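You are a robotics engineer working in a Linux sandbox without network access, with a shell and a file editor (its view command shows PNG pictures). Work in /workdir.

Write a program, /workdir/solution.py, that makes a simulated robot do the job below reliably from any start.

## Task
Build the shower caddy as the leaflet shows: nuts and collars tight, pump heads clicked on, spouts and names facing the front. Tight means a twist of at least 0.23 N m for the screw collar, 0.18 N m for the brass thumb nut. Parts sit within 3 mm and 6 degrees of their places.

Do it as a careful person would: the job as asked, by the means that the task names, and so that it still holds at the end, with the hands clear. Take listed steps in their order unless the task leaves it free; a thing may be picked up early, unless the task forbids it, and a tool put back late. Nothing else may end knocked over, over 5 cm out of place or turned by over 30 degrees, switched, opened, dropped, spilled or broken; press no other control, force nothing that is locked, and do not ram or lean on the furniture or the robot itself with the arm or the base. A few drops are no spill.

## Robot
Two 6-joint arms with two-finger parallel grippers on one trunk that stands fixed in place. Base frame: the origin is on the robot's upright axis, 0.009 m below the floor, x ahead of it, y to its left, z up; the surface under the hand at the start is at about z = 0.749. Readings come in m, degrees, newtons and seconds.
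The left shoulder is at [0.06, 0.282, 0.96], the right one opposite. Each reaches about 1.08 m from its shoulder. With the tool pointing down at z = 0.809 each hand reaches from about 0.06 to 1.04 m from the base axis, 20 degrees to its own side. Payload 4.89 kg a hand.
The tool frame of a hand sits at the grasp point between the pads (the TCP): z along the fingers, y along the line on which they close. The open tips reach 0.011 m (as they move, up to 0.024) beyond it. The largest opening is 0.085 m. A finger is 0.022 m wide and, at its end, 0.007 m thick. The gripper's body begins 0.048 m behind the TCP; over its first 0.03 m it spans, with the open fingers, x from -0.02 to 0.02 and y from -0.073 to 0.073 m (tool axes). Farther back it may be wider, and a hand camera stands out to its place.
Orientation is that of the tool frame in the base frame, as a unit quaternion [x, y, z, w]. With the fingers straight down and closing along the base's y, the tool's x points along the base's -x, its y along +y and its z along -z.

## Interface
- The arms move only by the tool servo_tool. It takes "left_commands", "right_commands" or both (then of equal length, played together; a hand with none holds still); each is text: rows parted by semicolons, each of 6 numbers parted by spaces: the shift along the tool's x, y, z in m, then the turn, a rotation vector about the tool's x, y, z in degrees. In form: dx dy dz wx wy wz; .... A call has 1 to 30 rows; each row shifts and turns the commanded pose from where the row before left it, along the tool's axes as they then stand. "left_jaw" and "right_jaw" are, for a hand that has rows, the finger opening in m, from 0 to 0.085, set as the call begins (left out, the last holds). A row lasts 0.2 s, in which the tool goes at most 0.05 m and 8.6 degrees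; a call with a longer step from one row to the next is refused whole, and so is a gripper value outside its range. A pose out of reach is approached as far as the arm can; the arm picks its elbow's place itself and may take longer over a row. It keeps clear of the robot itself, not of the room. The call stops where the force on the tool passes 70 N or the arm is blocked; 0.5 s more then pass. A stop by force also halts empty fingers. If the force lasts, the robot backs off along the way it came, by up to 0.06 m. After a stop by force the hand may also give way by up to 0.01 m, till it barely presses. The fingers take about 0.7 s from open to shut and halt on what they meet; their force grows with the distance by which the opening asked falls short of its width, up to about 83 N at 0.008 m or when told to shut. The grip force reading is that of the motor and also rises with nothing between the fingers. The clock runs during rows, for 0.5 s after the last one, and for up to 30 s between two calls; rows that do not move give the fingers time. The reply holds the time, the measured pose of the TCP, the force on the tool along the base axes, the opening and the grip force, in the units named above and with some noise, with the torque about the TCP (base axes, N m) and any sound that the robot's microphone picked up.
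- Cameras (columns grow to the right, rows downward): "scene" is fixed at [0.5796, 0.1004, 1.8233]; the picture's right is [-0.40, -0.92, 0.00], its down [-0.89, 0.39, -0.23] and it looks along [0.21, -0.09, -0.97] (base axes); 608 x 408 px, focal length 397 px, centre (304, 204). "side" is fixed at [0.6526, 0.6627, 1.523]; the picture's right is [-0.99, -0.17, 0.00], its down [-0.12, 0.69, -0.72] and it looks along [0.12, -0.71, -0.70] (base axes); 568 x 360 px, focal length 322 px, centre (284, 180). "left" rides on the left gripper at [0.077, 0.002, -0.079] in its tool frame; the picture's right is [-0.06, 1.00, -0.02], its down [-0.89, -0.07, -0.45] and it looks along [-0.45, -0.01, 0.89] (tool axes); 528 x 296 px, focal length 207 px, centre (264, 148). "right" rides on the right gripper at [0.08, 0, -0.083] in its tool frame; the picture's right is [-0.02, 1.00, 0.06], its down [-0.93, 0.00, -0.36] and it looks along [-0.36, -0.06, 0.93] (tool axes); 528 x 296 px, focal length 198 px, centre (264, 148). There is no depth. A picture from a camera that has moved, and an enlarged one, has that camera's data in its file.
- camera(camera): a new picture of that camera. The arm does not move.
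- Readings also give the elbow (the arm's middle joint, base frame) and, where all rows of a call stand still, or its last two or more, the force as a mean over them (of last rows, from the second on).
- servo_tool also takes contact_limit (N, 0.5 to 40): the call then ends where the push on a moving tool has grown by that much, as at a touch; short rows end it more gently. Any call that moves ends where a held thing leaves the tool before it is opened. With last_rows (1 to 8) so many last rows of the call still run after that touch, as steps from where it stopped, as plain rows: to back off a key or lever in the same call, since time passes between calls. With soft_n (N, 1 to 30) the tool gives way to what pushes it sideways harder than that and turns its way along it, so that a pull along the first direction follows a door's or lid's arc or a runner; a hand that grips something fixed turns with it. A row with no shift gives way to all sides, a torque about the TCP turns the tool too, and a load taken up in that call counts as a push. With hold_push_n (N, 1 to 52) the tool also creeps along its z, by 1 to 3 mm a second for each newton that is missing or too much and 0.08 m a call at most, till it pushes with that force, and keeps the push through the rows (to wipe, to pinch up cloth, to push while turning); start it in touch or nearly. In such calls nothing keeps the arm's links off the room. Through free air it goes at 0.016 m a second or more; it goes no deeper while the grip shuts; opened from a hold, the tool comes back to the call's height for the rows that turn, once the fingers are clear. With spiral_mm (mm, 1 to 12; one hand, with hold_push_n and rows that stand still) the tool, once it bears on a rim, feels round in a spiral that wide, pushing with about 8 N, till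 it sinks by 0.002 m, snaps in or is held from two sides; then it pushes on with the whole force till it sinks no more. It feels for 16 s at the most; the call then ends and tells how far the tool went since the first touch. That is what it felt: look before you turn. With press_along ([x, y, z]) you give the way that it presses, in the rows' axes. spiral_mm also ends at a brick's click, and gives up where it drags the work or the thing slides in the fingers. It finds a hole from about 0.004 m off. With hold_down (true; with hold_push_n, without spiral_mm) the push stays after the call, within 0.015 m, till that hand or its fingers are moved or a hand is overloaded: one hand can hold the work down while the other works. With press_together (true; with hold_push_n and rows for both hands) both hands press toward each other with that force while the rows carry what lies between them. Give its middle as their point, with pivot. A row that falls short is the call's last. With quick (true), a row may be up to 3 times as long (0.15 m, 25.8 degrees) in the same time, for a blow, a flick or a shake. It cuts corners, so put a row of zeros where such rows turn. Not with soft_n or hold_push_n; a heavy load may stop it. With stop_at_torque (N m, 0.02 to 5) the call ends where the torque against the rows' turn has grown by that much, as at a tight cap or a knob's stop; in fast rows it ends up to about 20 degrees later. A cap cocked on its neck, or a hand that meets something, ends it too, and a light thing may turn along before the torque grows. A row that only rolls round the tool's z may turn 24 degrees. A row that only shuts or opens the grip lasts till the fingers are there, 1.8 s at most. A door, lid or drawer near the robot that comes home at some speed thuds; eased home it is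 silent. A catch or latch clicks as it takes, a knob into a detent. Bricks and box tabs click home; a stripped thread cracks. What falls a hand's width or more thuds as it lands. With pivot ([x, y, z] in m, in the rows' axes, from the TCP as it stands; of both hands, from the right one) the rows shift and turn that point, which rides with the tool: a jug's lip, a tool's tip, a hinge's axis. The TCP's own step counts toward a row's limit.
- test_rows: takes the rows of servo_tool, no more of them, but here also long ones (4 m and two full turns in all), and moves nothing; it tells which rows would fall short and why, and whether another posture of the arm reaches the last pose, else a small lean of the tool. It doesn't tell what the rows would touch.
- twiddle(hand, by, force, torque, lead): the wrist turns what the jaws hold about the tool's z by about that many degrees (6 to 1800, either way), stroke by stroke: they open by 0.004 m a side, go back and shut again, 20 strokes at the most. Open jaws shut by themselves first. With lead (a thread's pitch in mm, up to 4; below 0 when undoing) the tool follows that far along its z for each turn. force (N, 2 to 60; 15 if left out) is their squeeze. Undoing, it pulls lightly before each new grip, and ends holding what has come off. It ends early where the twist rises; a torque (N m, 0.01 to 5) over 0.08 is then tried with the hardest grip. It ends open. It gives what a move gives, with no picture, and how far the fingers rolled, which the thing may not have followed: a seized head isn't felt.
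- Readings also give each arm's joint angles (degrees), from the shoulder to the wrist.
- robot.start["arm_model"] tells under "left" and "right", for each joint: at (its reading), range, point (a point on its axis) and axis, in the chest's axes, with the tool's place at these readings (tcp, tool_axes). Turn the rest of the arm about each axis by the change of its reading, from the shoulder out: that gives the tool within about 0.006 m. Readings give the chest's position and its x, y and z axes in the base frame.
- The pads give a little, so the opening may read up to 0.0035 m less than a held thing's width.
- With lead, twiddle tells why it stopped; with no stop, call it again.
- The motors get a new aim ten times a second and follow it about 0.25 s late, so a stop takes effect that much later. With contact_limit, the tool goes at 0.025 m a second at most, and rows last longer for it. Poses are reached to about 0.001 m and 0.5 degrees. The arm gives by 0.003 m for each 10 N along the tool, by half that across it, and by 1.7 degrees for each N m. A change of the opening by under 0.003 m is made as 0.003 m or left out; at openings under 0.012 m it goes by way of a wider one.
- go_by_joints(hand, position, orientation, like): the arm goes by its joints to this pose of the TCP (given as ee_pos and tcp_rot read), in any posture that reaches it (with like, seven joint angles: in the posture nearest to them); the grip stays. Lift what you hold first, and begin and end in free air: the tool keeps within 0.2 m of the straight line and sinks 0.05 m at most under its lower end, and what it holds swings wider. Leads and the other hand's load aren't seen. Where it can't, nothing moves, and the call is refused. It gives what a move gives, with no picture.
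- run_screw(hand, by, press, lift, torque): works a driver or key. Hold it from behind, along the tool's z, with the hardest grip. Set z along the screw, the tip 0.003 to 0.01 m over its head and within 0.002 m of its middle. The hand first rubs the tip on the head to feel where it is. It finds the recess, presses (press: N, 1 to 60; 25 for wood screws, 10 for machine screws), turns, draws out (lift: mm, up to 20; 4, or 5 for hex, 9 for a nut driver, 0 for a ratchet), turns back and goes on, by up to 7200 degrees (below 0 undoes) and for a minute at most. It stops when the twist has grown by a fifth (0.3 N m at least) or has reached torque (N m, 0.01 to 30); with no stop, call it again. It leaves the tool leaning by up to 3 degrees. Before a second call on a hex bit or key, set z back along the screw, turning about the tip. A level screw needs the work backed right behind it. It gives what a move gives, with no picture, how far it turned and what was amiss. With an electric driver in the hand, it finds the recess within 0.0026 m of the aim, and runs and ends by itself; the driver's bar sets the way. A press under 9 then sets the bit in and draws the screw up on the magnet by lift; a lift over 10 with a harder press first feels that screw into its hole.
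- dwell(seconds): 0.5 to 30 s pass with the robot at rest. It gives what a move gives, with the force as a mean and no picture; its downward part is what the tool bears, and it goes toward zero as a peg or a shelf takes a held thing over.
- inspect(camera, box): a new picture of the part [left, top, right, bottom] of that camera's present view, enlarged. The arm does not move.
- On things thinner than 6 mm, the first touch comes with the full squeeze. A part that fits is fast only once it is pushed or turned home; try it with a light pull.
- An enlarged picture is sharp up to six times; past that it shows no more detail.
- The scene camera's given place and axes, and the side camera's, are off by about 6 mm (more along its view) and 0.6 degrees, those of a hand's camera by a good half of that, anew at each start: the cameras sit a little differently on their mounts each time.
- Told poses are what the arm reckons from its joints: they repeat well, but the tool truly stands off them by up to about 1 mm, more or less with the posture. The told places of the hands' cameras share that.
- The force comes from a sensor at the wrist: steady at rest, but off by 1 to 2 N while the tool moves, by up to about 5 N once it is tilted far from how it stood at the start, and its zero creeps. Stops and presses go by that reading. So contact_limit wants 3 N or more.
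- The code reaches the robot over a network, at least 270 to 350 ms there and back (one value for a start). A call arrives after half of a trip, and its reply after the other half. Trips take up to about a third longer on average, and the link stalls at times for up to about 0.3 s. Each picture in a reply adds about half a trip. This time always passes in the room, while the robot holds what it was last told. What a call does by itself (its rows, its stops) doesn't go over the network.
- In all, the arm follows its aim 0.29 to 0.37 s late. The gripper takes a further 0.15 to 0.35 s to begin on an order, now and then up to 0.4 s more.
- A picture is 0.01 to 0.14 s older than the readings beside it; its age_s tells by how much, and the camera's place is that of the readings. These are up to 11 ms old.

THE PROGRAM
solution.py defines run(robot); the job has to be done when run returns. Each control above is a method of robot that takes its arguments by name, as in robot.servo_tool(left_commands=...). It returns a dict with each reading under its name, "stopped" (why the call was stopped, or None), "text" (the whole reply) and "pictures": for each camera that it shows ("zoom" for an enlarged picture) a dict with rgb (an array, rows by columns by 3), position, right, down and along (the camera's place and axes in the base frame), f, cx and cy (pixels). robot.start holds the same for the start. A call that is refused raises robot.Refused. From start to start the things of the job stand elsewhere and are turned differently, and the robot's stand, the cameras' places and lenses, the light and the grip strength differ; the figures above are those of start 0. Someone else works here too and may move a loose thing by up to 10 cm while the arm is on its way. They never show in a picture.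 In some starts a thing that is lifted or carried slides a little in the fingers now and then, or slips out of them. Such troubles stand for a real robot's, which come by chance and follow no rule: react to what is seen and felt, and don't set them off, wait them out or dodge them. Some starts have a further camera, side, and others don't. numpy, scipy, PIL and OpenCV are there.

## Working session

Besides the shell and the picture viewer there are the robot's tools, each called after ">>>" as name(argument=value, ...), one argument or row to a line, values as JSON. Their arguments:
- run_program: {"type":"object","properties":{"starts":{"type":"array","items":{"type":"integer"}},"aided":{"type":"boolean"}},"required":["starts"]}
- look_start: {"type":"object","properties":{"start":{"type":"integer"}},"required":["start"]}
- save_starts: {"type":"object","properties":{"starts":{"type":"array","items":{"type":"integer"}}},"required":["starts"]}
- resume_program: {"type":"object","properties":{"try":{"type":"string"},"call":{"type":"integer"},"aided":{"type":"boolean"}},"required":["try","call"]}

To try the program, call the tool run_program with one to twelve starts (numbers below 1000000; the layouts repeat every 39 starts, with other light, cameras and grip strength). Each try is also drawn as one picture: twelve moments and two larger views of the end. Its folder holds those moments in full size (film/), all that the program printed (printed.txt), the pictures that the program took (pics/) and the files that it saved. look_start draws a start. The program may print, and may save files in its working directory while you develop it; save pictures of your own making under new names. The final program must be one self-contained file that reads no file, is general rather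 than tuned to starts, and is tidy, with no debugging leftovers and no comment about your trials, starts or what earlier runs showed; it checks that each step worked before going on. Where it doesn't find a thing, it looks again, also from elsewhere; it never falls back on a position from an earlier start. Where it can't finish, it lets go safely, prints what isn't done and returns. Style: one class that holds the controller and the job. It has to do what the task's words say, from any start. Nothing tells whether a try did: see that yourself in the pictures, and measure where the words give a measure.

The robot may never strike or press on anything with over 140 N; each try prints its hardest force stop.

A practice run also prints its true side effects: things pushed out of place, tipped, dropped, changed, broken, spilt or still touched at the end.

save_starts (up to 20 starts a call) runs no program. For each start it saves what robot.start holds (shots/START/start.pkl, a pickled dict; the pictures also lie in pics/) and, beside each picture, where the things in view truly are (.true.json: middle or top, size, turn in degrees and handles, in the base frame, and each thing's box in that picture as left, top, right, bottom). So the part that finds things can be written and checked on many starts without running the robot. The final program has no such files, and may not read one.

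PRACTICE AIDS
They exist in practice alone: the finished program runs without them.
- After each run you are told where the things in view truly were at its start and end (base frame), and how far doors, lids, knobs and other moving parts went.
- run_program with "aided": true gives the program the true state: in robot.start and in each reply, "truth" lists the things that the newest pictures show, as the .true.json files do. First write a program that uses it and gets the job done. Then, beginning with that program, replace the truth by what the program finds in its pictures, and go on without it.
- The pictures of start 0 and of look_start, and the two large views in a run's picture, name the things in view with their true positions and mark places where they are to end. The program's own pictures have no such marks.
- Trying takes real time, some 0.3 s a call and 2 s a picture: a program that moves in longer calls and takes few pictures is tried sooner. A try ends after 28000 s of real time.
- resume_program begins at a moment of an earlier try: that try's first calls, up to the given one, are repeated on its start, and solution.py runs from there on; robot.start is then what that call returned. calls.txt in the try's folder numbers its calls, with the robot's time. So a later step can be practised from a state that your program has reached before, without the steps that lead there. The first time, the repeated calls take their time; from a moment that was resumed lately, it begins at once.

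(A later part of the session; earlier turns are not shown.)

```bash
cd /workdir; sed -n 1,270p src/f_move.py
```

```text
    # ------------------------------------------------------------ moving

    def play(self, steps, jaw=None, **options):
        """Sends each hand its steps, one for each row. Returns whether a stop that was asked for ended them."""
        count = max(map(len, steps.values()))
        for first in range(0, count, 30):
            call = dict(options)
            for hand, each in steps.items():
                part = np.array([*each, *[STILL] * (count - len(each))][first:first + 30])
                rows = np.c_[part[:, :3, 3] / 1000, turn_between(STILL, part)]
                call[f"{hand}_commands"] = "; ".join(" ".join(f"{value:.6f}" for value in row) for row in rows)
                if jaw is not None:
                    call[f"{hand}_jaw"] = float(np.clip(jaw, 0, 85)) / 1000
            self.note(self.robot.servo_tool(**call))
            stopped = self.reading["stopped"]
            if self.held and "left the tool" in (stopped or ""):
                self.dropped()
            if stopped and not set(options) - {"quick"}:
                raise RuntimeError(stopped)
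            if stopped:
                return True
        return False

    def lead(self, hand, poses, rest=0, **options):
        """Leads a hand through the poses and lets it rest for some rows."""
        return self.play({hand: steps_along([self.tool(hand), *poses]) + [STILL] * rest}, **options)

    def steer(self, hand, goal, **options):
        self.lead(hand, eased(self.tool(hand), goal), **options)

    def feel(self, hand, goal, force=5, step=2.0):
        """Moves slowly to a pose. Returns whether a touch ended the move."""
        return self.lead(hand, straight(self.tool(hand), goal, step), contact_limit=force)

    def jaws(self, hand, opening):
        self.play({hand: [STILL]}, opening)

    def clearance(self, hand, opening, margin):
        """A function that tells how far the hand, with what it holds, could sink from each of some poses."""
        held = self.held if self.held and self.held.hand == hand else None
        chart = widened(relief(self.floor, self.others(held and held.thing)), margin)
        points = np.vstack([skin(finger_shape(opening), 8), HAND_SKIN]
                           + ([apply(held.offset, underside(held.thing.shape))] if held else []))
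        return lambda tools: np.minimum(headroom(chart, apply(tools, points)),
                                        headroom(chart, posture(hand, tools).underside))

    def outlook(self, hand, tool, opening, thing, pose):
        """The length of the edges of a thing in a pose that a hand's camera would see from a tool pose."""
        size = np.array(self.lens[hand]["rgb"].shape[1::-1])
        view = Record(pose=tool @ self.mount[hand], f=self.lens[hand]["f"], centre=size / 2, size=size)
        others = self.screens(thing, pose) + [(finger_shape(opening), tool)]
        others += [(self.held.thing.shape, tool @ self.held.offset)] if self.held else []
        spacing = thing.radius / 25 / pixel_size(view, apply(pose, Z * thing.corners[:, 2].max() / 2))
        return len(seen_edges(view, thing.shape, pose, others, spacing)) * thing.radius / 25

    def vantages(self, hand, home, opening, thing, pose):
        """Poses from which to look at a thing: the home pose last, after one beside it, or two if it shows little."""
        clearance, shares, choices = self.clearance(hand, opening, 8), np.linspace(0.15, 1, 12), []
        to_other_end = 60 * home[:3, 0] * (1, 1, 0) * (thing.name == "tray")
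        for shift in (60, -60, 40, -40, 100, -100):
            way = moved(home, np.outer(shares, shift * home[:3, 1] + to_other_end))
            rise = max(np.max((4 - clearance(way)) / shares), 0)
            tool = moved(way[-1], rise * Z)
            arm = posture(hand, tool)
            if rise < 50 and arm.span < FULL_SPAN + 6 and abs(arm.spin) < FULL_SPIN + 2:
                choices.append(Record(tool=tool, side=shift > 0, seen=self.outlook(hand, tool, opening, thing, pose),
                                      cost=rise + 0.7 * abs(abs(shift) - 60) + 0.01 * arm.span))
        at_home = self.outlook(hand, home, opening, thing, pose)
        most = max(1, at_home, *(choice.seen for choice in choices))
        choices.sort(key=lambda choice: choice.cost + 150 * max(0.6 - choice.seen / most, 0))
        second = [choice for choice in choices if choice.side != choices[0].side and choice.seen > 3 * at_home]
        return [choice.tool for choice in second[:1] + choices[:1]] + [home]

    def detours(self, start, goal):
        """Points to go by way of: none, or for a part, which is best carried low, some in front of the caddy."""
        if not self.held or self.held.thing is self.base:
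            return [()]
        start, front = start[:3, 3], -self.base.pose[:3, 1]
        gate = goal[:3, 3] + 80 * front
        abreast = start + max((gate - start) @ front, 0) * front
        return [(), (gate,), *((abreast + share * (gate - abreast), gate) for share in (0, 0.3, 0.6))]

    def path(self, hand, goal, opening):
        """Poses that take a hand, and what it holds, past all that is in the way and down to the goal."""
        start, clearance = self.tool(hand), self.clearance(hand, opening, 12)

        def room(tools):
            if self.held and self.held.hand == hand:
                return clearance(tools) - (30 if self.held.thing is self.base else 16)
            return np.minimum(clearance(tools) - 25, tools[:, 2, 3] - self.table - 170)

        way = min((route(hand, start, goal, room, via) for via in self.detours(start, goal)),
                  key=lambda way: way[:, 2, 3].max() + 0.3 * length(np.diff(way[:, :2, 3], axis=0)).sum())
        poses = eased(start, way[0])
        for a, b in zip(way, way[1:]):
            poses += straight(a, b, 48, 8.4)
        return poses + eased(way[-1], goal)

    def travel(self, hand, goal, jaw=None):
        """Takes a hand to a pose through free air, after the other hand has made way."""
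        for other in HANDS:
            if other != hand and length((self.tool(other) - station(other, *self.PARK))[:3, 3]) > 30:
                self.lead(other, self.path(other, station(other, *self.PARK), self.gap(other)))
        self.lead(hand, self.path(hand, goal, max(jaw or 0, self.gap(hand))), jaw=jaw)

    def lead_both(self, ways, jaw=None, **options):
        return self.play({hand: steps_along([self.tool(hand), *ways[hand]]) for hand in HANDS}, jaw, **options)

    def station_both(self, *place):
        self.lead_both({hand: self.path(hand, station(hand, *place), 85) for hand in HANDS}, 85)

    def let_go(self, hand, rise):
        """Opens the fingers a little and lifts the hand."""
        self.held = None
        self.jaws(hand, self.gap(hand) + self.RELEASE + 1)
        self.steer(hand, moved(self.tool(hand), rise * Z))

    # ------------------------------------------------------------ planning

    def charts(self, *but, planned=()):
        chart = relief(self.floor, [*self.others(*but), *planned])
        return {margin: widened(chart, margin) for margin in (2, 5, 10, 20)}

    def options(self, thing, pose, charts, slack):
        """For a thing in this pose: the cheapest grasp and its cost, by hand and family."""
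        if thing.name not in self.grasps:
            self.grasps[thing.name] = grasps(thing, self.scale)
        best = {}
        for width in {grasp.width for grasp in self.grasps[thing.name]}:
            group = [grasp for grasp in self.grasps[thing.name] if grasp.width == width]
            tools = self.gripping(pose, np.array([grasp.pose for grasp in group]), width)
            for hand in HANDS:
                costs = strain(hand, tools, width + slack, charts, max(thing.kind.entry + 20, 40))
                for i in np.flatnonzero(np.isfinite(costs) & (abs(tools[:, 2, 1]) < 0.4)):
                    if costs[i] < best.get((hand, group[i].family), [np.inf])[0]:
                        best[hand, group[i].family] = (costs[i], group[i])
        return best

    def picks(self, thing, *ignored):
        """The ways to take a thing; where there is no other, with the fingers opened less than usual."""
        charts = self.charts(thing, *ignored)
        for thing.slack in (self.APPROACH, self.RELEASE - 2):
            found = self.options(thing, thing.pose, charts, thing.slack)
            if found:
                break
        return found

    def gripping(self, pose, holds, width):
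        """Tool poses for holds on a thing in a pose, raised as far as it takes for the pads to clear the table.

        The upper wall of a thing that has rolled is pinched more nearly level, which rights the thing.
        """
        tools = pose @ holds
        inward = tools[..., :3, 1] * np.sign(inverse(holds)[..., 1, 3:])
        sag = np.degrees(np.arcsin(np.clip(-inward[..., 2:], 0, 0.42))) * (width < 3)
        tools = moved(tools, turn=sag * unit(np.cross(inward, Z)), pivot=apply(tools, (tip(width) - 4) * Z))
        corners = np.array([(x, side * (width / 2 + 14), tip(width)) for x in (11, -11) for side in (1, -1)])
        lowest = apply(tools, corners)[..., 2].min(-1)
        return moved(tools, np.multiply.outer(np.clip(self.table + 0.8 - lowest, 0, 6), Z))

    def clearings(self, thing, poses, near, planned=()):
        """Each of these poses over the origin, shifted to the nearest point where the table has room for the thing."""
        spots = np.mgrid[600:900:12, -600:601:12, :1].reshape(3, -1).T
        heights = relief(self.floor, [*self.others(thing), *planned]) - self.table
        low, tall, edge = (CELL * ndimage.distance_transform_edt(bare)
                           for bare in (heights < 1, heights < 60, heights > -1))
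        lack = np.maximum(38 - np.min([low, tall - 45, 2.5 * edge], axis=0), 0)
        costs = [length(spots[:, :2] - near) + 30 * lack[cells(spots[:, None] + outline)].max(1)
                 for outline in apply(poses, skin(thing.shape, 16))]
        return list(moved(poses, spots[np.argmin(costs, axis=1)]))

    def stopover(self, thing, picks, places, planned=()):
        """A pose in which a thing can be put down to be taken anew, and the plan that gets it there."""
        poses = [thing.pose @ about(Z, 180)] if self.racked(thing, thing.pose) else []
        for rest in self.resting(thing, True):
            steady = apply(rest, thing.corners)[:, 2].min() < self.table + 1 and not 0.2 < abs(rest[2, 2]) < 0.99
            turns = np.arange(0, 360 / (thing.kind.sides if abs(rest[2, 2]) > 0.99 else 1), 30)
            for y in (0, thing.pose[1, 3]) if steady else ():
                poses += self.clearings(thing, about(Z, turns) @ rest, (700, y), planned)
        charts = self.charts(thing, planned=planned)
        stops = [(pose, self.options(thing, pose, charts, self.APPROACH)) for pose in poses]
        for _ in range(3):
            legs = [(pose, pair(picks, there), pair(there, places)) for pose, there in stops]
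            ways = [(first.cost + second.cost - 40 * self.racked(thing, pose) - 50 * pose[2, 2], pose, first)
                    for pose, first, second in legs if first and second]
            if ways:
                return min(ways, key=lambda way: way[0])[1:]
            places = {key: way for _, there in stops if pair(there, places) for key, way in there.items()}
        raise RuntimeError(f"no hand can bring the {thing.name} to its seat")

    # ------------------------------------------------------------ taking and placing

    def hover(self, hand, home, opening, thing, reach):
        """Brings the open hand to a pose over a thing and measures the thing on arriving."""
        poses = self.vantages(hand, reachable(hand, home), opening, thing, thing.pose)
        self.travel(hand, poses[0], opening)
        self.fit(self.look_from(hand, poses, self.visible(thing), reach + 3), thing, reach)

    def reach_for(self, thing, plan):
        home = moved(self.gripping(thing.pose, plan.pick.pose, plan.pick.width), np.clip(thing.radius, 40, 135) * Z)
        self.hover(plan.hand, home, plan.pick.width + thing.slack, thing, 14)

    def take(self, thing, plan):
        """Grips the thing that the hand hovers over."""
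        hand, width, doubt = plan.hand, plan.pick.width, thing.astray * (5 if thing.name in self.LONG else 2)
        goal = moved(self.gripping(thing.pose, plan.pick.pose, width), -doubt * Z)
        above = moved(goal, (self.tool(hand)[2, 3] - goal[2, 3]) * Z)
        self.lead(hand, straight(self.tool(hand), reachable(hand, above))
                  + eased(reachable(hand, above), moved(goal, 20 * Z)))
        if self.feel(hand, goal, 6, 4) and self.tool(hand)[2, 3] > goal[2, 3] + doubt + 2.5:
            self.missed(thing, "the fingers met something beside it")
        if thing.name in self.LONG:
            self.fit([self.close_up(hand, self.visible(thing), 5)], thing, 3)
        asked = width - np.clip(thing.kind.force / self.strength + 0.5, 4, 12)
        self.jaws(hand, asked)
        if not -4.5 < self.gap(hand) - width < 2.5 or self.gap(hand) < 1.5 < width / 2:
            self.missed(thing, "it is not between the fingers")
        squeeze = np.clip(self.gap(hand) - asked, 3, 8) if asked > 0 else 8
        self.strength = self.reading[f"{hand}_gripper_force"] / squeeze
        offset = inverse(self.tool(hand)) @ thing.pose
        nominal = inverse(plan.pick.pose)
        offset = moved(inverse(plan.place.pose), apply(offset - nominal, plan.pick.point) * (1, 0, 1))
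        self.held = Record(thing=thing, hand=hand, offset=offset, point=plan.place.point, width=width,
                           origin=self.tool(hand) @ offset, misses=[])

    def missed(self, thing, reason):
        if thing.astray:
            self.lose(thing, thing.pose)
        raise RuntimeError(f"the {thing.name} was not gripped: {reason}")

    def carry(self, pose):
        self.travel(self.held.hand, pose @ inverse(self.held.offset))
        self.held.thing.pose = self.in_hand()

    def in_hand(self):
        return self.tool(self.held.hand) @ self.held.offset

    def dropped(self):
        thing = self.held.thing
        self.lose(thing, self.in_hand())
        self.held = None
        raise RuntimeError(f"the {thing.name} has slipped out of the fingers")

    def check_grip(self, view):
        """Measures how the held thing sits in the fingers."""
        held, thing, tool = self.held, self.held.thing, self.tool(self.held.hand)
        give = min(self.gap(held.hand) / held.width, 1) if thing.name == "bottle" else 1
        squash = tool @ np.diag([1, give, 1, 1]) @ inverse(tool)
        pose, closing = squash @ self.in_hand(), tool[:3, 1]
        axes = np.array([np.cross(closing, pose[:3, 2]), closing, pose[:3, 2]]).T
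        pivot, screens = apply(pose, held.point), self.screens(thing, pose)
        clear, found = refine([view], thing, pose, (0.7, 0.4, 0.3, 0.2, 0.7, 1), axes, pivot, screens)
        edge_on = thing.name == "name" and abs(unit(pivot - view.pose[:3, 3]) @ pose[:3, 1]) < 0.35
        if clear < 0.7 and not edge_on:
            widest = 44 if thing.astray and thing.name == "bottle" else 12
            swung = moved(pose, turn=np.outer(np.arange(-widest, widest + 1, 2), closing), pivot=pivot)
            sunk = np.vstack([moved(swung, -depth * Z) for depth in np.arange(0, thing.corners[:, 2].max() / 9, 4)])
            _, guess = sweep(view, thing, sunk, 7, axes[:, 0], view.blockers + screens)
            better, slid = refine([view], thing, guess, (1, 1, 1, 0.3, 2, 3), axes, pivot, screens)
            needed = max(clear + 0.1 + 0.12 * length(turn_between(pose, slid)) / widest, 0.5)
            if better > needed and length(apply(slid, held.point) - pivot + 5 * Z) < 13:
                clear, found = better, slid
        if clear > 0.3:
            held.offset = inverse(squash @ tool) @ found
        elif self.gap(held.hand) < held.width - 3.5:
            self.dropped()

    def put_down(self, pose):
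        """Stands the held thing on the table, or back in its rack."""
```

```bash
cd /workdir; sed -n 270,505p src/f_move.py
```

```text
        """Stands the held thing on the table, or back in its rack."""
        hand, thing = self.held.hand, self.held.thing
        entry = thing.kind.entry * self.scale if pose[2, 3] > self.table + 3 and pose[2, 2] > 0.9 else 0
        self.carry(moved(pose, (entry + 10) * Z))
        view = self.close_up(hand, apply(self.in_hand(), thing.corners), 15)
        self.check_grip(view)
        if self.racked(thing, pose):
            _, pose = refine([view], self.new_thing("groove"), pose, (0.01, 1.5, 0.01, 0.01, 0.01, 1), pose[:3, :3],
                             others=[(thing.shape, self.in_hand()), *self.screens(thing, pose)[:-1]])
            if not self.seek(pose):
                return self.put_down(*self.clearings(thing, frame([self.table * Z], heading(pose) * Z), pose[:2, 3]))
        else:
            self.steer(hand, moved(pose, (entry + 4) * Z) @ inverse(self.held.offset))
            self.feel(hand, moved(pose, -Z) @ inverse(self.held.offset), 3)
        thing.pose, thing.astray = pose, pose[2, 2] < 0.99
        self.let_go(hand, 40)

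    def line_up(self, step):
        """Carries the held thing over its seat and measures both there."""
        hand, thing, host = self.held.hand, self.held.thing, self.host(step)
        entry = thing.kind.entry * self.scale
        above = moved(self.seat(step), (entry + 10) * Z)
        poses = self.vantages(hand, above @ inverse(self.held.offset), self.gap(hand), host, host.pose)
        self.travel(hand, poses[0])
        mouth = apply(moved(above, -32 * Z), thing.corners * (1, 1, 0))
        views = self.look_from(hand, poses, np.vstack([mouth, apply(above, thing.corners)]), 14)
        self.check_grip(views[0])
        for view in views:
            view.blockers.append((thing.shape, view.tool @ self.held.offset))
        views = [view for view in views
                 if len(seen_edges(view, host.shape, host.pose, view.blockers + self.screens(host, host.pose))) > 60]
        if views:
            self.fit(views, host, 6)

    def lower(self, hand, goal, kind):
        """Lowers the held thing until it is borne, not just rubbed. Returns whether it is in its seat then."""
        target, push = moved(goal, -Z), kind.push
        for _ in range(5):
            before = self.tool(hand)[2, 3]
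            self.feel(hand, target, push, 2 if kind.entry < 50 else 4)
            above = self.tool(hand)[2, 3] - goal[2, 3]
            if above < kind.seated:
                return True
            if push > kind.push and before - self.tool(hand)[2, 3] < 1.5:
                break
            target, push = moved(self.tool(hand), -(above + 1) * Z), kind.push + 4
        return False

    def seek(self, seat):
        """Lowers the held thing into a seat. Where it catches, it is lifted and tried at the likeliest spot left.

        A spot is two shifts and the shift of the thing's ends by a turn, each in units of its play.
        """
        held, hand, kind = self.held, self.held.hand, self.held.thing.kind
        goal, turns, axes = seat @ inverse(held.offset), 2.4 * (kind.doubt[2] > 0), seat[:3, :2]
        units = kind.play * np.array([1, 1, np.degrees(1 / held.thing.corners[:, 0].max())])
        spots = np.moveaxis(np.mgrid[-4.8:5:0.4, -4.8:5:0.4, -turns:turns + 0.1:0.4], 0, -1)
        self.steer(hand, moved(goal, (kind.entry * self.scale + 3) * Z))
        aim, held.thing.pose = goal, seat
        for _ in range(10):
            if self.lower(hand, aim, kind):
                return True
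            held.misses.append(self.tool(hand))
            chance = np.exp(-0.5 * length(spots / (kind.doubt + 1e-9)) ** 2)
            for tool in held.misses:
                tried = (*(tool @ held.offset - seat)[:3, 3] @ axes, turn_between(goal, tool)[2] * (turns > 0))
                chance *= 1 - 0.9 * np.exp(-length(spots - tried / units) ** 4)
            *shift, turn = units * spots.reshape(-1, 3)[ndimage.gaussian_filter(chance, 1.3).argmax()]
            aim, height = moved(goal, axes @ shift, turn * Z, seat[:3, 3]), self.tool(hand)[2, 3] - goal[2, 3]
            self.lead(hand, [moved(self.tool(hand), 2 * Z), moved(aim, (height + 2) * Z)])
        return False

    def insert(self, step):
        """Sets the held thing into its seat, lets go and looks whether it is there."""
        hand, thing = self.held.hand, self.held.thing
        for _ in range(3):
            self.line_up(step)
            if self.seek(self.seat(step)):
                break
        else:
            raise RuntimeError(f"the {thing.name} does not go in")
        thing.pose, thing.seat, thing.astray = self.seat(step), step, False
        if thing.name == "head" and self.press(hand):
            self.fasten(thing)
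        self.let_go(hand, 40)
        self.confirm(hand, thing)

    def host(self, step):
        """The thing that guides a step's part into its seat."""
        place = apply(self.base.pose, self.scale * step.place)
        return min((thing for thing in self.known(step.host) if thing.seat or thing is self.base),
                   key=lambda thing: length(thing.pose[:2, 3] - place[:2]))

    def seat(self, step):
        """The pose in which a step's part is let go."""
        pose, host = self.base.pose @ frame(self.scale * step.place), self.host(step)
        if host is not self.base:
            pose[:3, 3] = apply(host.pose, self.scale * (step.place - host.seat.place))
        return pose

    def confirm(self, hand, thing):
        """Checks by sight that a thing sits where it is meant to; if not, it counts as loose again."""
        meant, step = thing.pose, thing.seat
        try:
            view = self.locate(hand, thing, 5)
            if thing.name == "name":
                thing.pose = self.lettered(view, thing)
            off = apply(thing.pose, thing.middle) - apply(meant, thing.middle)
            turn = turn_between(meant, thing.pose) * (1, 1, thing.kind.sides < ROUND)
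            if length(off * (1, 1, 0.6)) > 3 or length(turn) > 4.5:
                raise RuntimeError(f"the {thing.name} sits askew")
        except RuntimeError:
            thing.seat, thing.astray = (step, False) if thing.fast else (None, True)
            raise

    # ------------------------------------------------------------ screwing and pressing

    def fast_pose(self, thing):
        """Where a seated thing is once it is screwed or pressed home."""
        return moved(self.seat(thing.seat), -thing.seat.sink * self.scale * Z)

    def fasten(self, thing):
        thing.pose, thing.fast = self.fast_pose(thing), True

    def stroke_plan(self, thing):
        """The hand, and the tool poses 10 degrees apart, of the handiest clockwise stroke round a thing."""
        charts, turns, choices = self.charts(thing), about(Z, -10 * np.arange(72)), []
        for grasp in self.grasps[thing.name]:
            for hand in HANDS if grasp.closing == 0 and grasp.hold is thing.kind.grips[0] else ():
                tools = turns @ grasp.pose
                placed = self.fast_pose(thing) @ tools
                costs = strain(hand, placed, grasp.width + self.RELEASE, charts, 30)
                runs, count = ndimage.label(np.isfinite(costs))
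                choices += [(np.mean(costs[runs == run]) + grasp.cost + 900 / np.sum(runs == run), hand, grasp,
                             tools[runs == run][:31]) for run in range(1, count + 1) if np.sum(runs == run) > 3]
        if not choices:
            raise RuntimeError(f"no hand can turn the {thing.name}")
        return min(choices, key=lambda choice: choice[0])[1:]

    def swing(self, hand, axis, angle, pace, sink=0.0):
        """Poses that take a hand clockwise round an upright axis."""
        shares = np.linspace(0, 1, int(abs(angle) / pace) + 2)[:, None]
        return list(moved(self.tool(hand), -sink * shares * Z, -angle * shares * Z, axis)[1:])

    def tighten(self, hand, axis, jaw, torque, angle):
        """Grips anew and turns bit by bit, by the angle at most. Returns whether the twist has passed the torque."""
        self.play({hand: [STILL] * 3}, self.gap(hand) + self.RELEASE)
        slack, twists = self.twist(hand), [0.0]
        self.jaws(hand, jaw)
        for count in range(int(angle / 3)):
            self.lead(hand, self.swing(hand, axis, 3, 2))
            twists.append(self.twist(hand) - slack)
            if min(twists[-2:]) > torque + 0.07 or (twists[-1] > torque + 0.22 and twists[-2] > 0.1):
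                return True
            if count > 3 and max(twists) < 0.05:
                break
        return False

    def screw(self, thing):
        """Runs a nut or collar down its thread stroke by stroke and tightens it."""
        step = thing.seat
        hand, grasp, arc = self.stroke_plan(thing)
        opening, span, pitch = grasp.width + self.RELEASE, 10 * (len(arc) - 1), step.pitch / 360
        facing = heading(self.base.pose) * Z
        self.hover(hand, frame(thing.pose[:3, 3] + 30 * Z, facing) @ arc[0], opening, thing, 5)
        axis = thing.pose[:3, 3]
        first, depth = frame(axis, facing) @ arc[0], axis[2] - self.fast_pose(thing)[2, 3]

        def swung():
            return (heading(first @ inverse(self.tool(hand))) + 20) % 360 - 20

        sunk, squeeze, firmness, tight = 0.0, np.clip(25 / self.strength, 3.5, 8), 26, False
        self.steer(hand, moved(first, 12 * Z))
        self.feel(hand, first, 8, 4)
        for _ in range(int(1.7 * step.sink / pitch / span) + 3):
            stroke = moved(np.array(self.swing(hand, axis, span, 8.4 if grasp.tilt else 23, pitch * span)), -Z)
            snug = self.lead(hand, [self.tool(hand)] * 2 + list(stroke), jaw=grasp.width - squeeze,
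                             stop_at_torque=0.12 + 0.006 * abs(grasp.tilt))
            squeeze = np.clip(squeeze * firmness / max(self.reading[f"{hand}_gripper_force"], 10), 3, 9)
            if snug and span - swung() > 30:
                before = swung()
                tight = self.tighten(hand, axis, grasp.width - squeeze, step.torque, min(span - before, 45))
                firmness *= 1.3 if swung() - before > 25 else 1
            if tight or firmness > 60:
                break
            sunk = min(sunk + pitch * swung(), depth)
            back = [self.tool(hand)] * 2 + self.swing(hand, axis, -swung(), 14 if grasp.tilt else 25)
            self.lead(hand, back + [moved(first, -sunk * Z)], jaw=opening, quick=True)
        self.let_go(hand, 30)
        thing.pose = moved(thing.pose, -(depth if tight else sunk) * Z)
        self.locate(hand, thing, 5)
        self.follow_caddy(hand, axis)
        if not tight or thing.pose[2, 3] > self.fast_pose(thing)[2, 3] + 2.8:
            raise RuntimeError(f"the {thing.name} does not get tight")
        self.fasten(thing)

    def follow_caddy(self, hand, pivot):
        """Looks from higher up whether the caddy has turned along."""
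        landmark = self.landmark()
        above = frame(apply(landmark.pose, landmark.middle) * (1, 1, 0) + (0, 0, self.table + 260))
        self.travel(hand, reachable(hand, above @ about(Y, -10) @ DOWN))
        self.find_caddy([self.close_up(hand, self.visible(landmark), 40)], pivot)

    def press(self, hand):
        """Presses straight down until something snaps, then eases off. Returns whether it snapped."""
        start, rest, snapped = self.tool(hand), self.force(hand)[2], False
        for _ in range(14):
            load, drift = self.force(hand)[2] - rest, (self.tool(hand) - start)[:3, 3]
            if snapped or load > 57 or drift[2] < -20:
                break
            shift = -drift * (1, 1, 0) - np.clip(0.3 * (60 - load), 3.5, 9) * Z
            self.lead(hand, straight(self.tool(hand), moved(self.tool(hand), shift), 4))
            snapped = "snap" in self.reading["text"]
        for _ in range(6):
            load = self.force(hand)[2] - rest
            if load > 4:
                self.lead(hand, straight(self.tool(hand), moved(self.tool(hand), 0.42 * load * Z), 8))
        return snapped

    def click_on(self, thing):
        """Presses a head that stands on its stem down with the shut fingertips."""
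        top = thing.corners[:, 2].max() * Z
        ways = self.options(POINT, thing.pose @ frame(top - 20 * Z), self.charts(thing, *self.known("pump")), 0)
        plan = pair(ways, ways)
        if not plan:
            raise RuntimeError("no hand can press the head")
        on_top = frame(top) @ plan.pick.pose
        self.hover(plan.hand, moved(thing.pose @ on_top, 30 * Z), 0, thing, 5)
        self.steer(plan.hand, moved(thing.pose @ on_top, 6 * Z))
        self.feel(plan.hand, moved(thing.pose @ on_top, -6 * Z), 4)
        snapped = self.press(plan.hand)
        self.steer(plan.hand, moved(self.tool(plan.hand), 30 * Z))
        if not snapped:
            raise RuntimeError("the head does not click on")
        self.fasten(thing)
        self.confirm(plan.hand, thing)
```

```bash
cd /workdir; cat src/b_parts.py
```

```text
# ---------------------------------------------------------------- the kit, at its nominal size

COLUMNS = (-70, 0, 70)
POSTS = (-126, 126)
ROW, TRAY_ROW, NAME_ROW = 28, -25.1, -58.1

SHAPES = {
    "base": block(142, 66, 0, 6)
    + block(103.35, 21.3, 6, 12, y=TRAY_ROW) + hollow(101.2, 19.15, 6, 12, y=TRAY_ROW)
    + sum((block(27.35, 27.35, 6, 18, x, ROW) + hollow(24.95, 24.95, 6, 18, x, ROW)
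           + block(29.2, 5.2, 6, 14, x, NAME_ROW) + hollow(26.9, 2.95, 6, 14, x, NAME_ROW) for x in COLUMNS), [])
    + sum((turned([(6, 7), (106, 7), (106, 3), (130, 3)], x, ROW) for x in POSTS), []),
    "tray": block(100, 18, 0, 18, r=6) + hollow(98, 16, 2, 18, r=4),
    "bottle": turned([(0, 6.6), (2, 8.6), (89.6, 8.6), (93.9, 7.5), (97.1, 4.4), (98.2, 0.1)], a=15.5, b=15.5)
    + turned([(98.2, 12), (121.6, 12), (122.6, 11)]) + bore(8.5, 60, 122.6),
    "plate": block(138, 21, 0, 6) + sum((bore(13.35, 0, 6, x) for x in COLUMNS), [])
    + sum((bore(3.42, 0, 6, x) for x in POSTS), []),
    "nut": turned([(0, 7), (5, 7), (5, 11.7), (6, 12.7), (14, 12.7), (15, 11.7)]) + bore(3.2, 0, 15),
    "pump": turned([(0, 2.5), (65, 2.5), (77, 7.5), (101.5, 7.5), (101.5, 10), (103.5, 10), (103.5, 11.6),
                    (105.5, 11.6), (105.5, 6.5), (121, 6.5), (123, 5), (123, 3.5), (139, 3.5), (140, 2.5)]),
    "collar": turned([(0, 15), (1, 16), (14.6, 16), (15.6, 15)]) + bore(7.2, 12, 15.6)
    + turned([(0, 13), (12, 13)], sign=-2),
    "head": turned([(0, 10.5), (9, 10.5), (17, 11.6), (19.5, 10.9)]) + block(3.7, 17.5, 13, 17.6, y=-25.7),
    "name": block(26, 2, 0, 28),
    "caddy": block(142, 66, 0, 34) + block(96, 26, 34, 176, y=ROW) + block(139, 13, 34, 130, y=ROW),
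    "groove": block(70, 18, -6, 8) + hollow(70, 2.8, 0.01, 8),
    "rack": block(90, 18, 101, 111) + block(5, 18, 8, 101, x=85) + block(5, 18, 8, 101, x=-85)
    + block(90, 28, 0, 8),
}


def grip(point, closing, width, room, cost=0, flip=0, roll=0, tilt=50):
    """A pinch at a point, along each closing direction, that may reach `room` past it and lean by up to `tilt`.

    With flip 180 it comes from below; with roll 90 it closes on the thing's top and bottom.
    """
    return Record(point=np.array(point, float), closing=np.atleast_1d(closing), width=width, room=room,
                  cost=cost, flip=flip, roll=roll, tilts=range(-tilt, tilt + 1, 5))


def sideways(point, closing, width, room, roll=0):
    """The same pinch from either side, for a thing that has fallen over."""
    return [grip(point, closing, width, room, 40, flip, roll) for flip in (90, -90)]


def kind(colour, sides, grips=(), force=60, entry=0, seated=5, play=0.55, doubt=(1.5, 1.5, 0), push=4, stands=(0,),
         lies=()):
    """What is known of a kind of part.

    sides: in how many turns it looks the same; entry: how far above its seat it meets its guide; seated: below what
    height it is in; play: its clearance there; doubt: by how many times the play its aim may be off along x and y and,
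    at its ends, by a turn; stands: heights at which it may stand at first; lies: turns into which it may fall.
    """
    return Record(colour=colour, sides=sides, grips=grips, force=force, entry=entry, seated=seated, play=play,
                  doubt=np.array(doubt), push=push, stands=stands, lies=lies)


ROUND = 36
ANY, LEVEL = range(0, 180, 10), (-20, 0, 20)
KINDS = {
    "base": kind("light", 1, [grip((0, -1.45, 9.5), 90, 9, 2.7)]
                 + [grip((x, ROW, 95), range(0, 180, 20), 14, 12) for x in POSTS], force=200, entry=40),
    "caddy": kind("light", 1),
    "plate": kind("light", 2, [grip((x, 0, 3.5), 90, 42, 2.8, abs(x) / 6) for x in (0, -35, 35, -70, 70)]
                  + [grip((x, 0, 3.5), 0, 43.3, 2.8, 200, tilt=5) for x in (-35, 35)],
                  entry=24, doubt=(1.5, 1.5, 1), stands=(12, 0)),
    "tray": kind("light", 2, [grip((x, 0, 16), 90, 36, 3.2, abs(x) / 6) for x in (0, -40, 40)]
                 + [grip((0, 0, 12), 90, 36, 8, 15)] + [grip((0, y, 15), 90, 2, 4, 150) for y in (-17, 17)]
                 + [grip((x, 0, 16), 0, 2, 9, 250, tilt=20) for x in (-99, 99)],
                 force=28, entry=6, seated=2.8, play=0.8, doubt=(1.8, 1.3, 1)),
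    "rack": kind("wood", 2),
    "groove": kind("wood", 2),
    "bottle": kind(None, 4, [grip((0, 0, z), flats, 24, 9, 2 * (z - 113) + cost) for z in (113, 118)
                             for flats, cost in (((0, 90), 0), ((30, 60, 120, 150), 6))]
                   + sideways((0, 0, 70), (0, 90), 48.2, 10) + sideways((0, 0, 25), (0, 90), 48.2, 10),
                   force=45, entry=12, play=0.8, doubt=(1.5, 1.5, 1), lies=(90 * X,)),
    "pump": kind("light", ROUND, [grip((0, 0, 114), ANY, 13, 7), grip((0, 0, 132), ANY, 7, 7, 25)]
                 + sideways((0, 0, 35), LEVEL, 5, 4) + sideways((0, 0, 84), LEVEL, 15, 6)
                 + sideways((0, 0, 118), LEVEL, 13, 6),
                 entry=104, play=1.5, push=10, stands=(10,), lies=(85 * X,)),
    "name": kind(None, 1, [grip((0, 0, 22), 0, 52, 6), grip((0, 0, 25), 0, 52, 4, 5)]
                 + [grip((x, 0, 22), 90, 4, 7, 25 + abs(x)) for x in (0, -15, 15)]
                 + [hold for z in (5, 14, 23) for hold in sideways((0, 0, z), 0, 52, 1.3)]
                 + [hold for x in (-15, 0, 15) for hold in sideways((x, 0, 14), 0, 28, 1.3, roll=90)],
                 force=35, entry=8, seated=3.5, play=0.8, doubt=(0.8, 2.2, 0.5), stands=(6, 0), lies=(90 * X, -90 * X)),
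    "head": kind("dark", 1, [grip((0, 0, 12), (-11.25, 11.25), 24, 8)]
                 + [grip((0, -15.8, 15.5), 90, 54.8, 3.5 + 4 * (not flip), 20, flip=flip) for flip in (0, 180)]
                 + sideways((0, -15.8, 15.5), 90, 54.8, 4)
                 + [grip((0, y, 9.75), 0, 19.5, 3, 60 + y, flip, roll=90) for y in (0, 7) for flip in (0, 180)],
                 entry=4, seated=2.8, lies=(180 * Y, 21 * X, 90 * Y, -90 * Y)),
    "collar": kind("dark", ROUND, [grip((0, 0, 8), ANY, 31.6, 6.5, flip=flip) for flip in (0, 180)]
                   + sideways((0, 0, 8), LEVEL, 31.6, 8) + sideways((0, 0, 7.8), 0, 15.6, 2, roll=90),
                   entry=38, lies=(180 * X, 90 * X)),
    "nut": kind("brass", ROUND, [grip((0, 0, 10), ANY, 24.8, 8.3), grip((0, 0, 10), ANY, 24.8, 4, flip=180)]
                + sideways((0, 0, 10), LEVEL, 24.8, 8) + sideways((0, 0, 7.5), 0, 15, 2, roll=90),
                entry=12, lies=(180 * X, 90 * X, 46 * X)),
}
POINT = Record(name="point", kind=kind(None, 1, [grip((0, 0, 0), ANY, 0, 0.01)]), shape=np.array(block(1, 1, -1, 0)))


def leaflet(colours):
    """The steps in their order. place: where in the base's frame the part is let go; host: what guides it there;
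    sink: how far it is then screwed or pressed down."""
    def step(name, place, host, colour=None, sink=0, pitch=0, torque=0):
        return Record(name=name, colour=colour, place=np.array(place, float), host=host, sink=sink, pitch=pitch,
                      torque=torque)

    return [step("tray", (0, TRAY_ROW, 6), "base"),
            *(step("bottle", (x, ROW, 6), "base", colour) for x, colour in zip(COLUMNS, colours)),
            step("plate", (0, ROW, 106), "base"),
            *(step("nut", (x, ROW, 118), "plate", sink=6, pitch=1, torque=0.18) for x in POSTS),
            *(step("pump", (x, ROW, 25.5), "bottle") for x in COLUMNS),
            *(step("collar", (x, ROW, 127.6), "pump", sink=6, pitch=3, torque=0.23) for x in COLUMNS),
            *(step("head", (x, ROW, 162), "pump", sink=6.5) for x in COLUMNS),
            *(step("name", (x, NAME_ROW, 6), "base", colour) for x, colour in zip(COLUMNS, colours))]
```

```bash
cd /workdir/dev; cat lg.sh; cat harness.py | head -150
```

```text
#!/bin/bash
# lg.sh 016_4 from to : log lines of these calls
awk -v a=$2 -v b=$3 '{n=substr($2,2)+0} n>=a && n<=b' /workdir/runs/${1/_/_start}/log.txt | sed 's/^ *[0-9.]* //; s/stopped in row/ST/; s/(\(left\|right\) hand): the \(force on the tool changed\|torque grew\).*//; s/   \. / /; s/  */ /g; s/\[ /[/g' | cut -c1-${4:-170}


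# ======================= dev harness
import time as _t, pickle as _p, os as _os, traceback as _tb
np.set_printoptions(precision=1, suppress=True, linewidth=200)
_log = open('log.txt', 'w', buffering=1); _S = Record(n=0, c=None, k=0, t0=_t.time()); _os.makedirs('ov', exist_ok=True)
def _say(*a): print('%6.1f #%d' % (_S.c.reading['time_s'], _S.n), *a, file=_log)
def _P(p): return '%s h%.1f t%.1f' % (p[:3, 3], heading(p), np.degrees(np.arccos(min(1, p[2, 2]))))
class _R:
    def __init__(s, r): s.r = r; s.start = r.start; s.Refused = r.Refused
    def __getattr__(s, name):
        def f(**k):
            r = getattr(s.r, name)(**k); _S.n += 1
            if name == 'servo_tool':
                h = 'left' if 'left_commands' in k else 'right'
                ex = [l.replace("; the commanded pose now lies on the row's line, as far along as the tool got", '')[:170] for l in r['text'].split('\n') if not l.startswith(('left_', 'right_', 'chest', 'time_s', 'left joints', 'right joints'))]
                print('%6.1f #%d   .' % (r['time_s'], _S.n), h[0], k[h + '_commands'].count(';') + 1, *[a[:5] + '=%.3g' % v for a, v in k.items() if not isinstance(v, (str, list))], 1000 * np.array(r[h + '_ee_pos']), 'F', np.array(r[h + '_contact_force']), 'T', *r[h + '_wrist_torque'], 'gap %.1f %.0f' % (1000 * r[h + '_finger_gap'], r[h + '_gripper_force']), 'e%.0f s%.0f' % tuple(r[h + '_joint angles'][3::3]), *ex, file=_log)
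            elif 'truth' in r: _S.truth = r['truth']
            return r
        return f
def _draw(view, items, tag):
    im = cv2.resize((255 * view.light[..., ::-1] ** .42).clip(0, 255).astype('u1'), None, fx=1.5, fy=1.5, interpolation=cv2.INTER_CUBIC) if not hasattr(view, 'im') else view.im
    for (shape, pose, others), c in items:
        for u in project(view, apply(pose, seen_edges(view, shape, pose, view.blockers + others, 6)[:, :3])): cv2.circle(im, tuple(np.round(((u + .5) * 1.5 - .5) * 16).astype(int)), 14, c, -1, cv2.LINE_AA, 4)
    cv2.putText(im, '%d %s' % (view.n, tag), (4, 42 if hasattr(view, 'im') else 20), 0, .7, (0, 255, 255), 2); view.im = im
    cv2.imwrite('ov/%04d.jpg' % view.n, im)
def _wrap(name, before=None, after=None):
    f = getattr(CaddyBuilder, name)
    def g(s, *a, **k):
        m = before(s, *a, **k) if before else None; r = None
        try: r = f(s, *a, **k); return r
        except Exception as e:
            if not hasattr(e, 'told'): e.told = 1; _say('!!!', name, repr(e)[:200])
            raise
        finally:
            if after: after(s, m, r, *a, **k)
    setattr(CaddyBuilder, name, g)
_refine = refine
def refine(*a, **k):
    r = _refine(*a, **k); _S.clear = r[0]; return r
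def _dump(s, tag): _p.dump({k: v for k, v in vars(s).items() if k not in ('robot', 'grasps', 'lens', 'reading') and (k != 'floor' or tag == 'first')} | ({'lens': s.lens} if tag == 'first' else {}) | {'reading': {k: v for k, v in s.reading.items() if k != 'pictures'}}, open('ov/%s.pkl' % tag, 'wb'))
def _fit(s, m, r, views, thing, *a, **k):
    mid = Z * 115 * s.scale if thing.name == 'pump' else thing.middle
    _say('fit', thing.name, thing.colour, '%.2f' % _S.clear, _P(thing.pose), 'moved', apply(thing.pose - m, mid), turn_between(m, thing.pose), [v.n for v in views])
    for view in views: _draw(view, [((thing.shape, thing.pose, s.screens(thing, thing.pose)), (0, 0, 255))], '%s %.2f' % (thing.name, _S.clear))
_wrap('fit', lambda s, v, t, *a, **k: t.pose, _fit)
def _cg(s, m, r, view, *a):
    if not s.held: return
    t = s.held.thing; _say('grip', t.name, '%.2f' % _S.clear, 'foot', (s.held.offset - m)[:3, 3], turn_between(m, s.held.offset)); _draw(view, [((t.shape, s.in_hand(), []), (0, 255, 0))], 'held %.2f' % _S.clear)
_wrap('check_grip', lambda s, *a: s.held.offset, _cg)
_wrap('close_up', None, lambda s, *a, **k: _dump(s, '%04d' % _S.n)); _wrap('develop', None, lambda s, m, r, *a: setattr(r, 'n', _S.n))
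_wrap('reach_for', lambda s, t, p: _say('HOVER', t.name, t.colour, _P(t.pose), p.hand, 'tilt', p.pick.tilt, 'closing', p.pick.closing, p.place.closing, 'at', p.pick.point, 'cost %.0f' % p.cost))
_wrap('install', lambda s: _say('== STEP', s.left_to_do()[0].name, s.left_to_do()[0].colour, s.left_to_do()[0].place, 'real %.0f cpu %.0f' % (_t.time() - _S.t0, _t.process_time())))
def _fl(s, *a):
    _say('LOOK s=%.4f z=%.1f' % (s.scale, s.table), 'missing', [(t.name, t.colour) for g in s.missing() for t in g]); _dump(s, 'first' if not _S.k else 'look%04d' % _S.n); _S.k += 1
_wrap('first_look', None, _fl); _wrap('review', lambda s, *a: _dump(s, 'pre%04d' % _S.n), _fl)
_wrap('base_move', None, lambda s, m, r: _say('BASE', _P(s.base.pose), '->', r and (_P(r.caddy.pose), [t.name for t in r.in_the_way], [(p.hand, p.pick.tilt) for p in r.plans], r.lift)))
_wrap('stroke_plan', None, lambda s, m, r, t: r and _say('SCREW', r[0], 'tilt', r[1].tilt, 'arc', 10 * len(r[2]) - 10))
_wrap('feel', None, lambda s, m, r, h, goal, *a, **k: _say('feel', r, (s.tool(h) - goal)[:3, 3]))
_wrap('seek', None, lambda s, m, r, seat: s.held and _say('SEEK', r, (s.in_hand() - seat)[:3, 3], turn_between(seat, s.in_hand())))
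_wrap('peer_at', None, lambda s, m, r, *a: setattr(_S, 'views', r))
def _ex(s, m, r, t, rough, w):
    if not r: return
    if r[0]: r[0].ex = 1
    _say('EXAM', t.name, _P(rough), '->', r[0] and '%s %.2f %s' % (r[0].name, r[1].clear, _P(r[1].pose)), [v.n for v in _S.views])
    for v in _S.views: _draw(v, [((r[0].shape, r[1].pose, []), (0, 0, 255)) if r[0] else ((t.shape, rough, []), (255, 0, 255))], 'exam ' + t.name)
_wrap('examine', None, _ex)
_travel = CaddyBuilder.travel; _S.rng = None
def _tr(s, hand, goal, jaw=None):
    D = globals().get('DROP', [])
    if s.held and s.held.thing.name in D and not hasattr(s.held.thing, 'ex') and not s.held.thing.astray:
        D.remove(s.held.thing.name); _S.rng = _S.rng or np.random.default_rng(int(s.table * 1000)); way = s.path(hand, goal, s.gap(hand))
        k = min(int(_S.rng.integers(4, 13)), max(len(way) - 2, 1)); s.lead(hand, way[:k]); _say('DROP', s.held.thing.name, _P(s.in_hand()))
        s.lead(hand, way[k:k + 4] or way[-1:], jaw=s.gap(hand) + 9); s.dropped()
    _travel(s, hand, goal, jaw)
CaddyBuilder.travel = _tr
_wrap('stopover', None, lambda s, m, r, *a: r and _say('STOP', _P(r[0])))
_wrap('lettered', None, lambda s, m, r, v, t: _say('NAME', t.colour, turn_between(t.pose, r)))
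_wrap('twist', None, lambda s, m, r, h: _S.tw.append(r)); _S.tw = []
_wrap('tighten', lambda s, *a: _S.tw.clear(), lambda s, m, r, h, *a: _say('TIGHT', r, 'grip %.0f' % s.reading[h + '_gripper_force'], *_S.tw))
_wrap('find_caddy', lambda s, *a: s.base.pose, lambda s, m, r, *a: _say('FOLLOW', (s.base.pose - m)[:3, 3], turn_between(m, s.base.pose)))
for _n in ('take', 'insert', 'screw', 'click_on', 'bring_base', 'put_down', 'build'): _wrap(_n)
def run(robot):
    c = _S.c = CaddyBuilder(_R(robot))
    if 'STEPS' in globals(): c.steps = [c.steps[i] for i in STEPS]
    if globals().get('LAX'):
        CaddyBuilder.screw = lambda s, t: setattr(t, 'fast', True); ps = c.persist
        def lax(s, a):
            r = ps(a)
            if not r and a == c.install:
                k = c.left_to_do()[0]; _say('!!! GAVE UP', k.name); ps(c.free_hands)
                if k.name in ('tray', 'bottle', 'plate'): return False
                c.steps = [x for x in c.steps if x is not k and not (k.name == 'pump' and x.name in ('collar', 'head') and x.place[0] == k.place[0])]; return True
            return r
        CaddyBuilder.persist = lax
    try: c.build()
    except Exception: print('\n'.join(l[:110] for l in _tb.format_exc().split('\n') if '^^' not in l and '~~' not in l)[-700:]); return
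    _say('END real %.0f cpu %.0f' % (_t.time() - _S.t0, _t.process_time())); _dump(c, 'end')
def resumed(robot, run, tag):
    """builder with the pickled state of an earlier run"""
    d = '/workdir/runs/' + run.replace('_', '_start') + '/ov/'; r = _R(robot); now = robot.start
    r.start = _p.load(open('/workdir/shots/%d/start.pkl' % (int(run.split('_')[1]) % 39), 'rb')); c = _S.c = CaddyBuilder(r)
    vars(c).update(_p.load(open(d + 'first.pkl', 'rb'))); vars(c).update(_p.load(open(d + ('%04d' % tag if isinstance(tag, int) else tag) + '.pkl', 'rb'))); c.note(now); _S.k = 0
    for t in c.things: vars(t).update({k: v for k, v in vars(c.new_thing(t.name, t.colour)).items() if k not in ('pose', 'seat', 'checked', 'fast', 'astray') or not hasattr(t, k)})
    _dump(c, 'first'); return c
```

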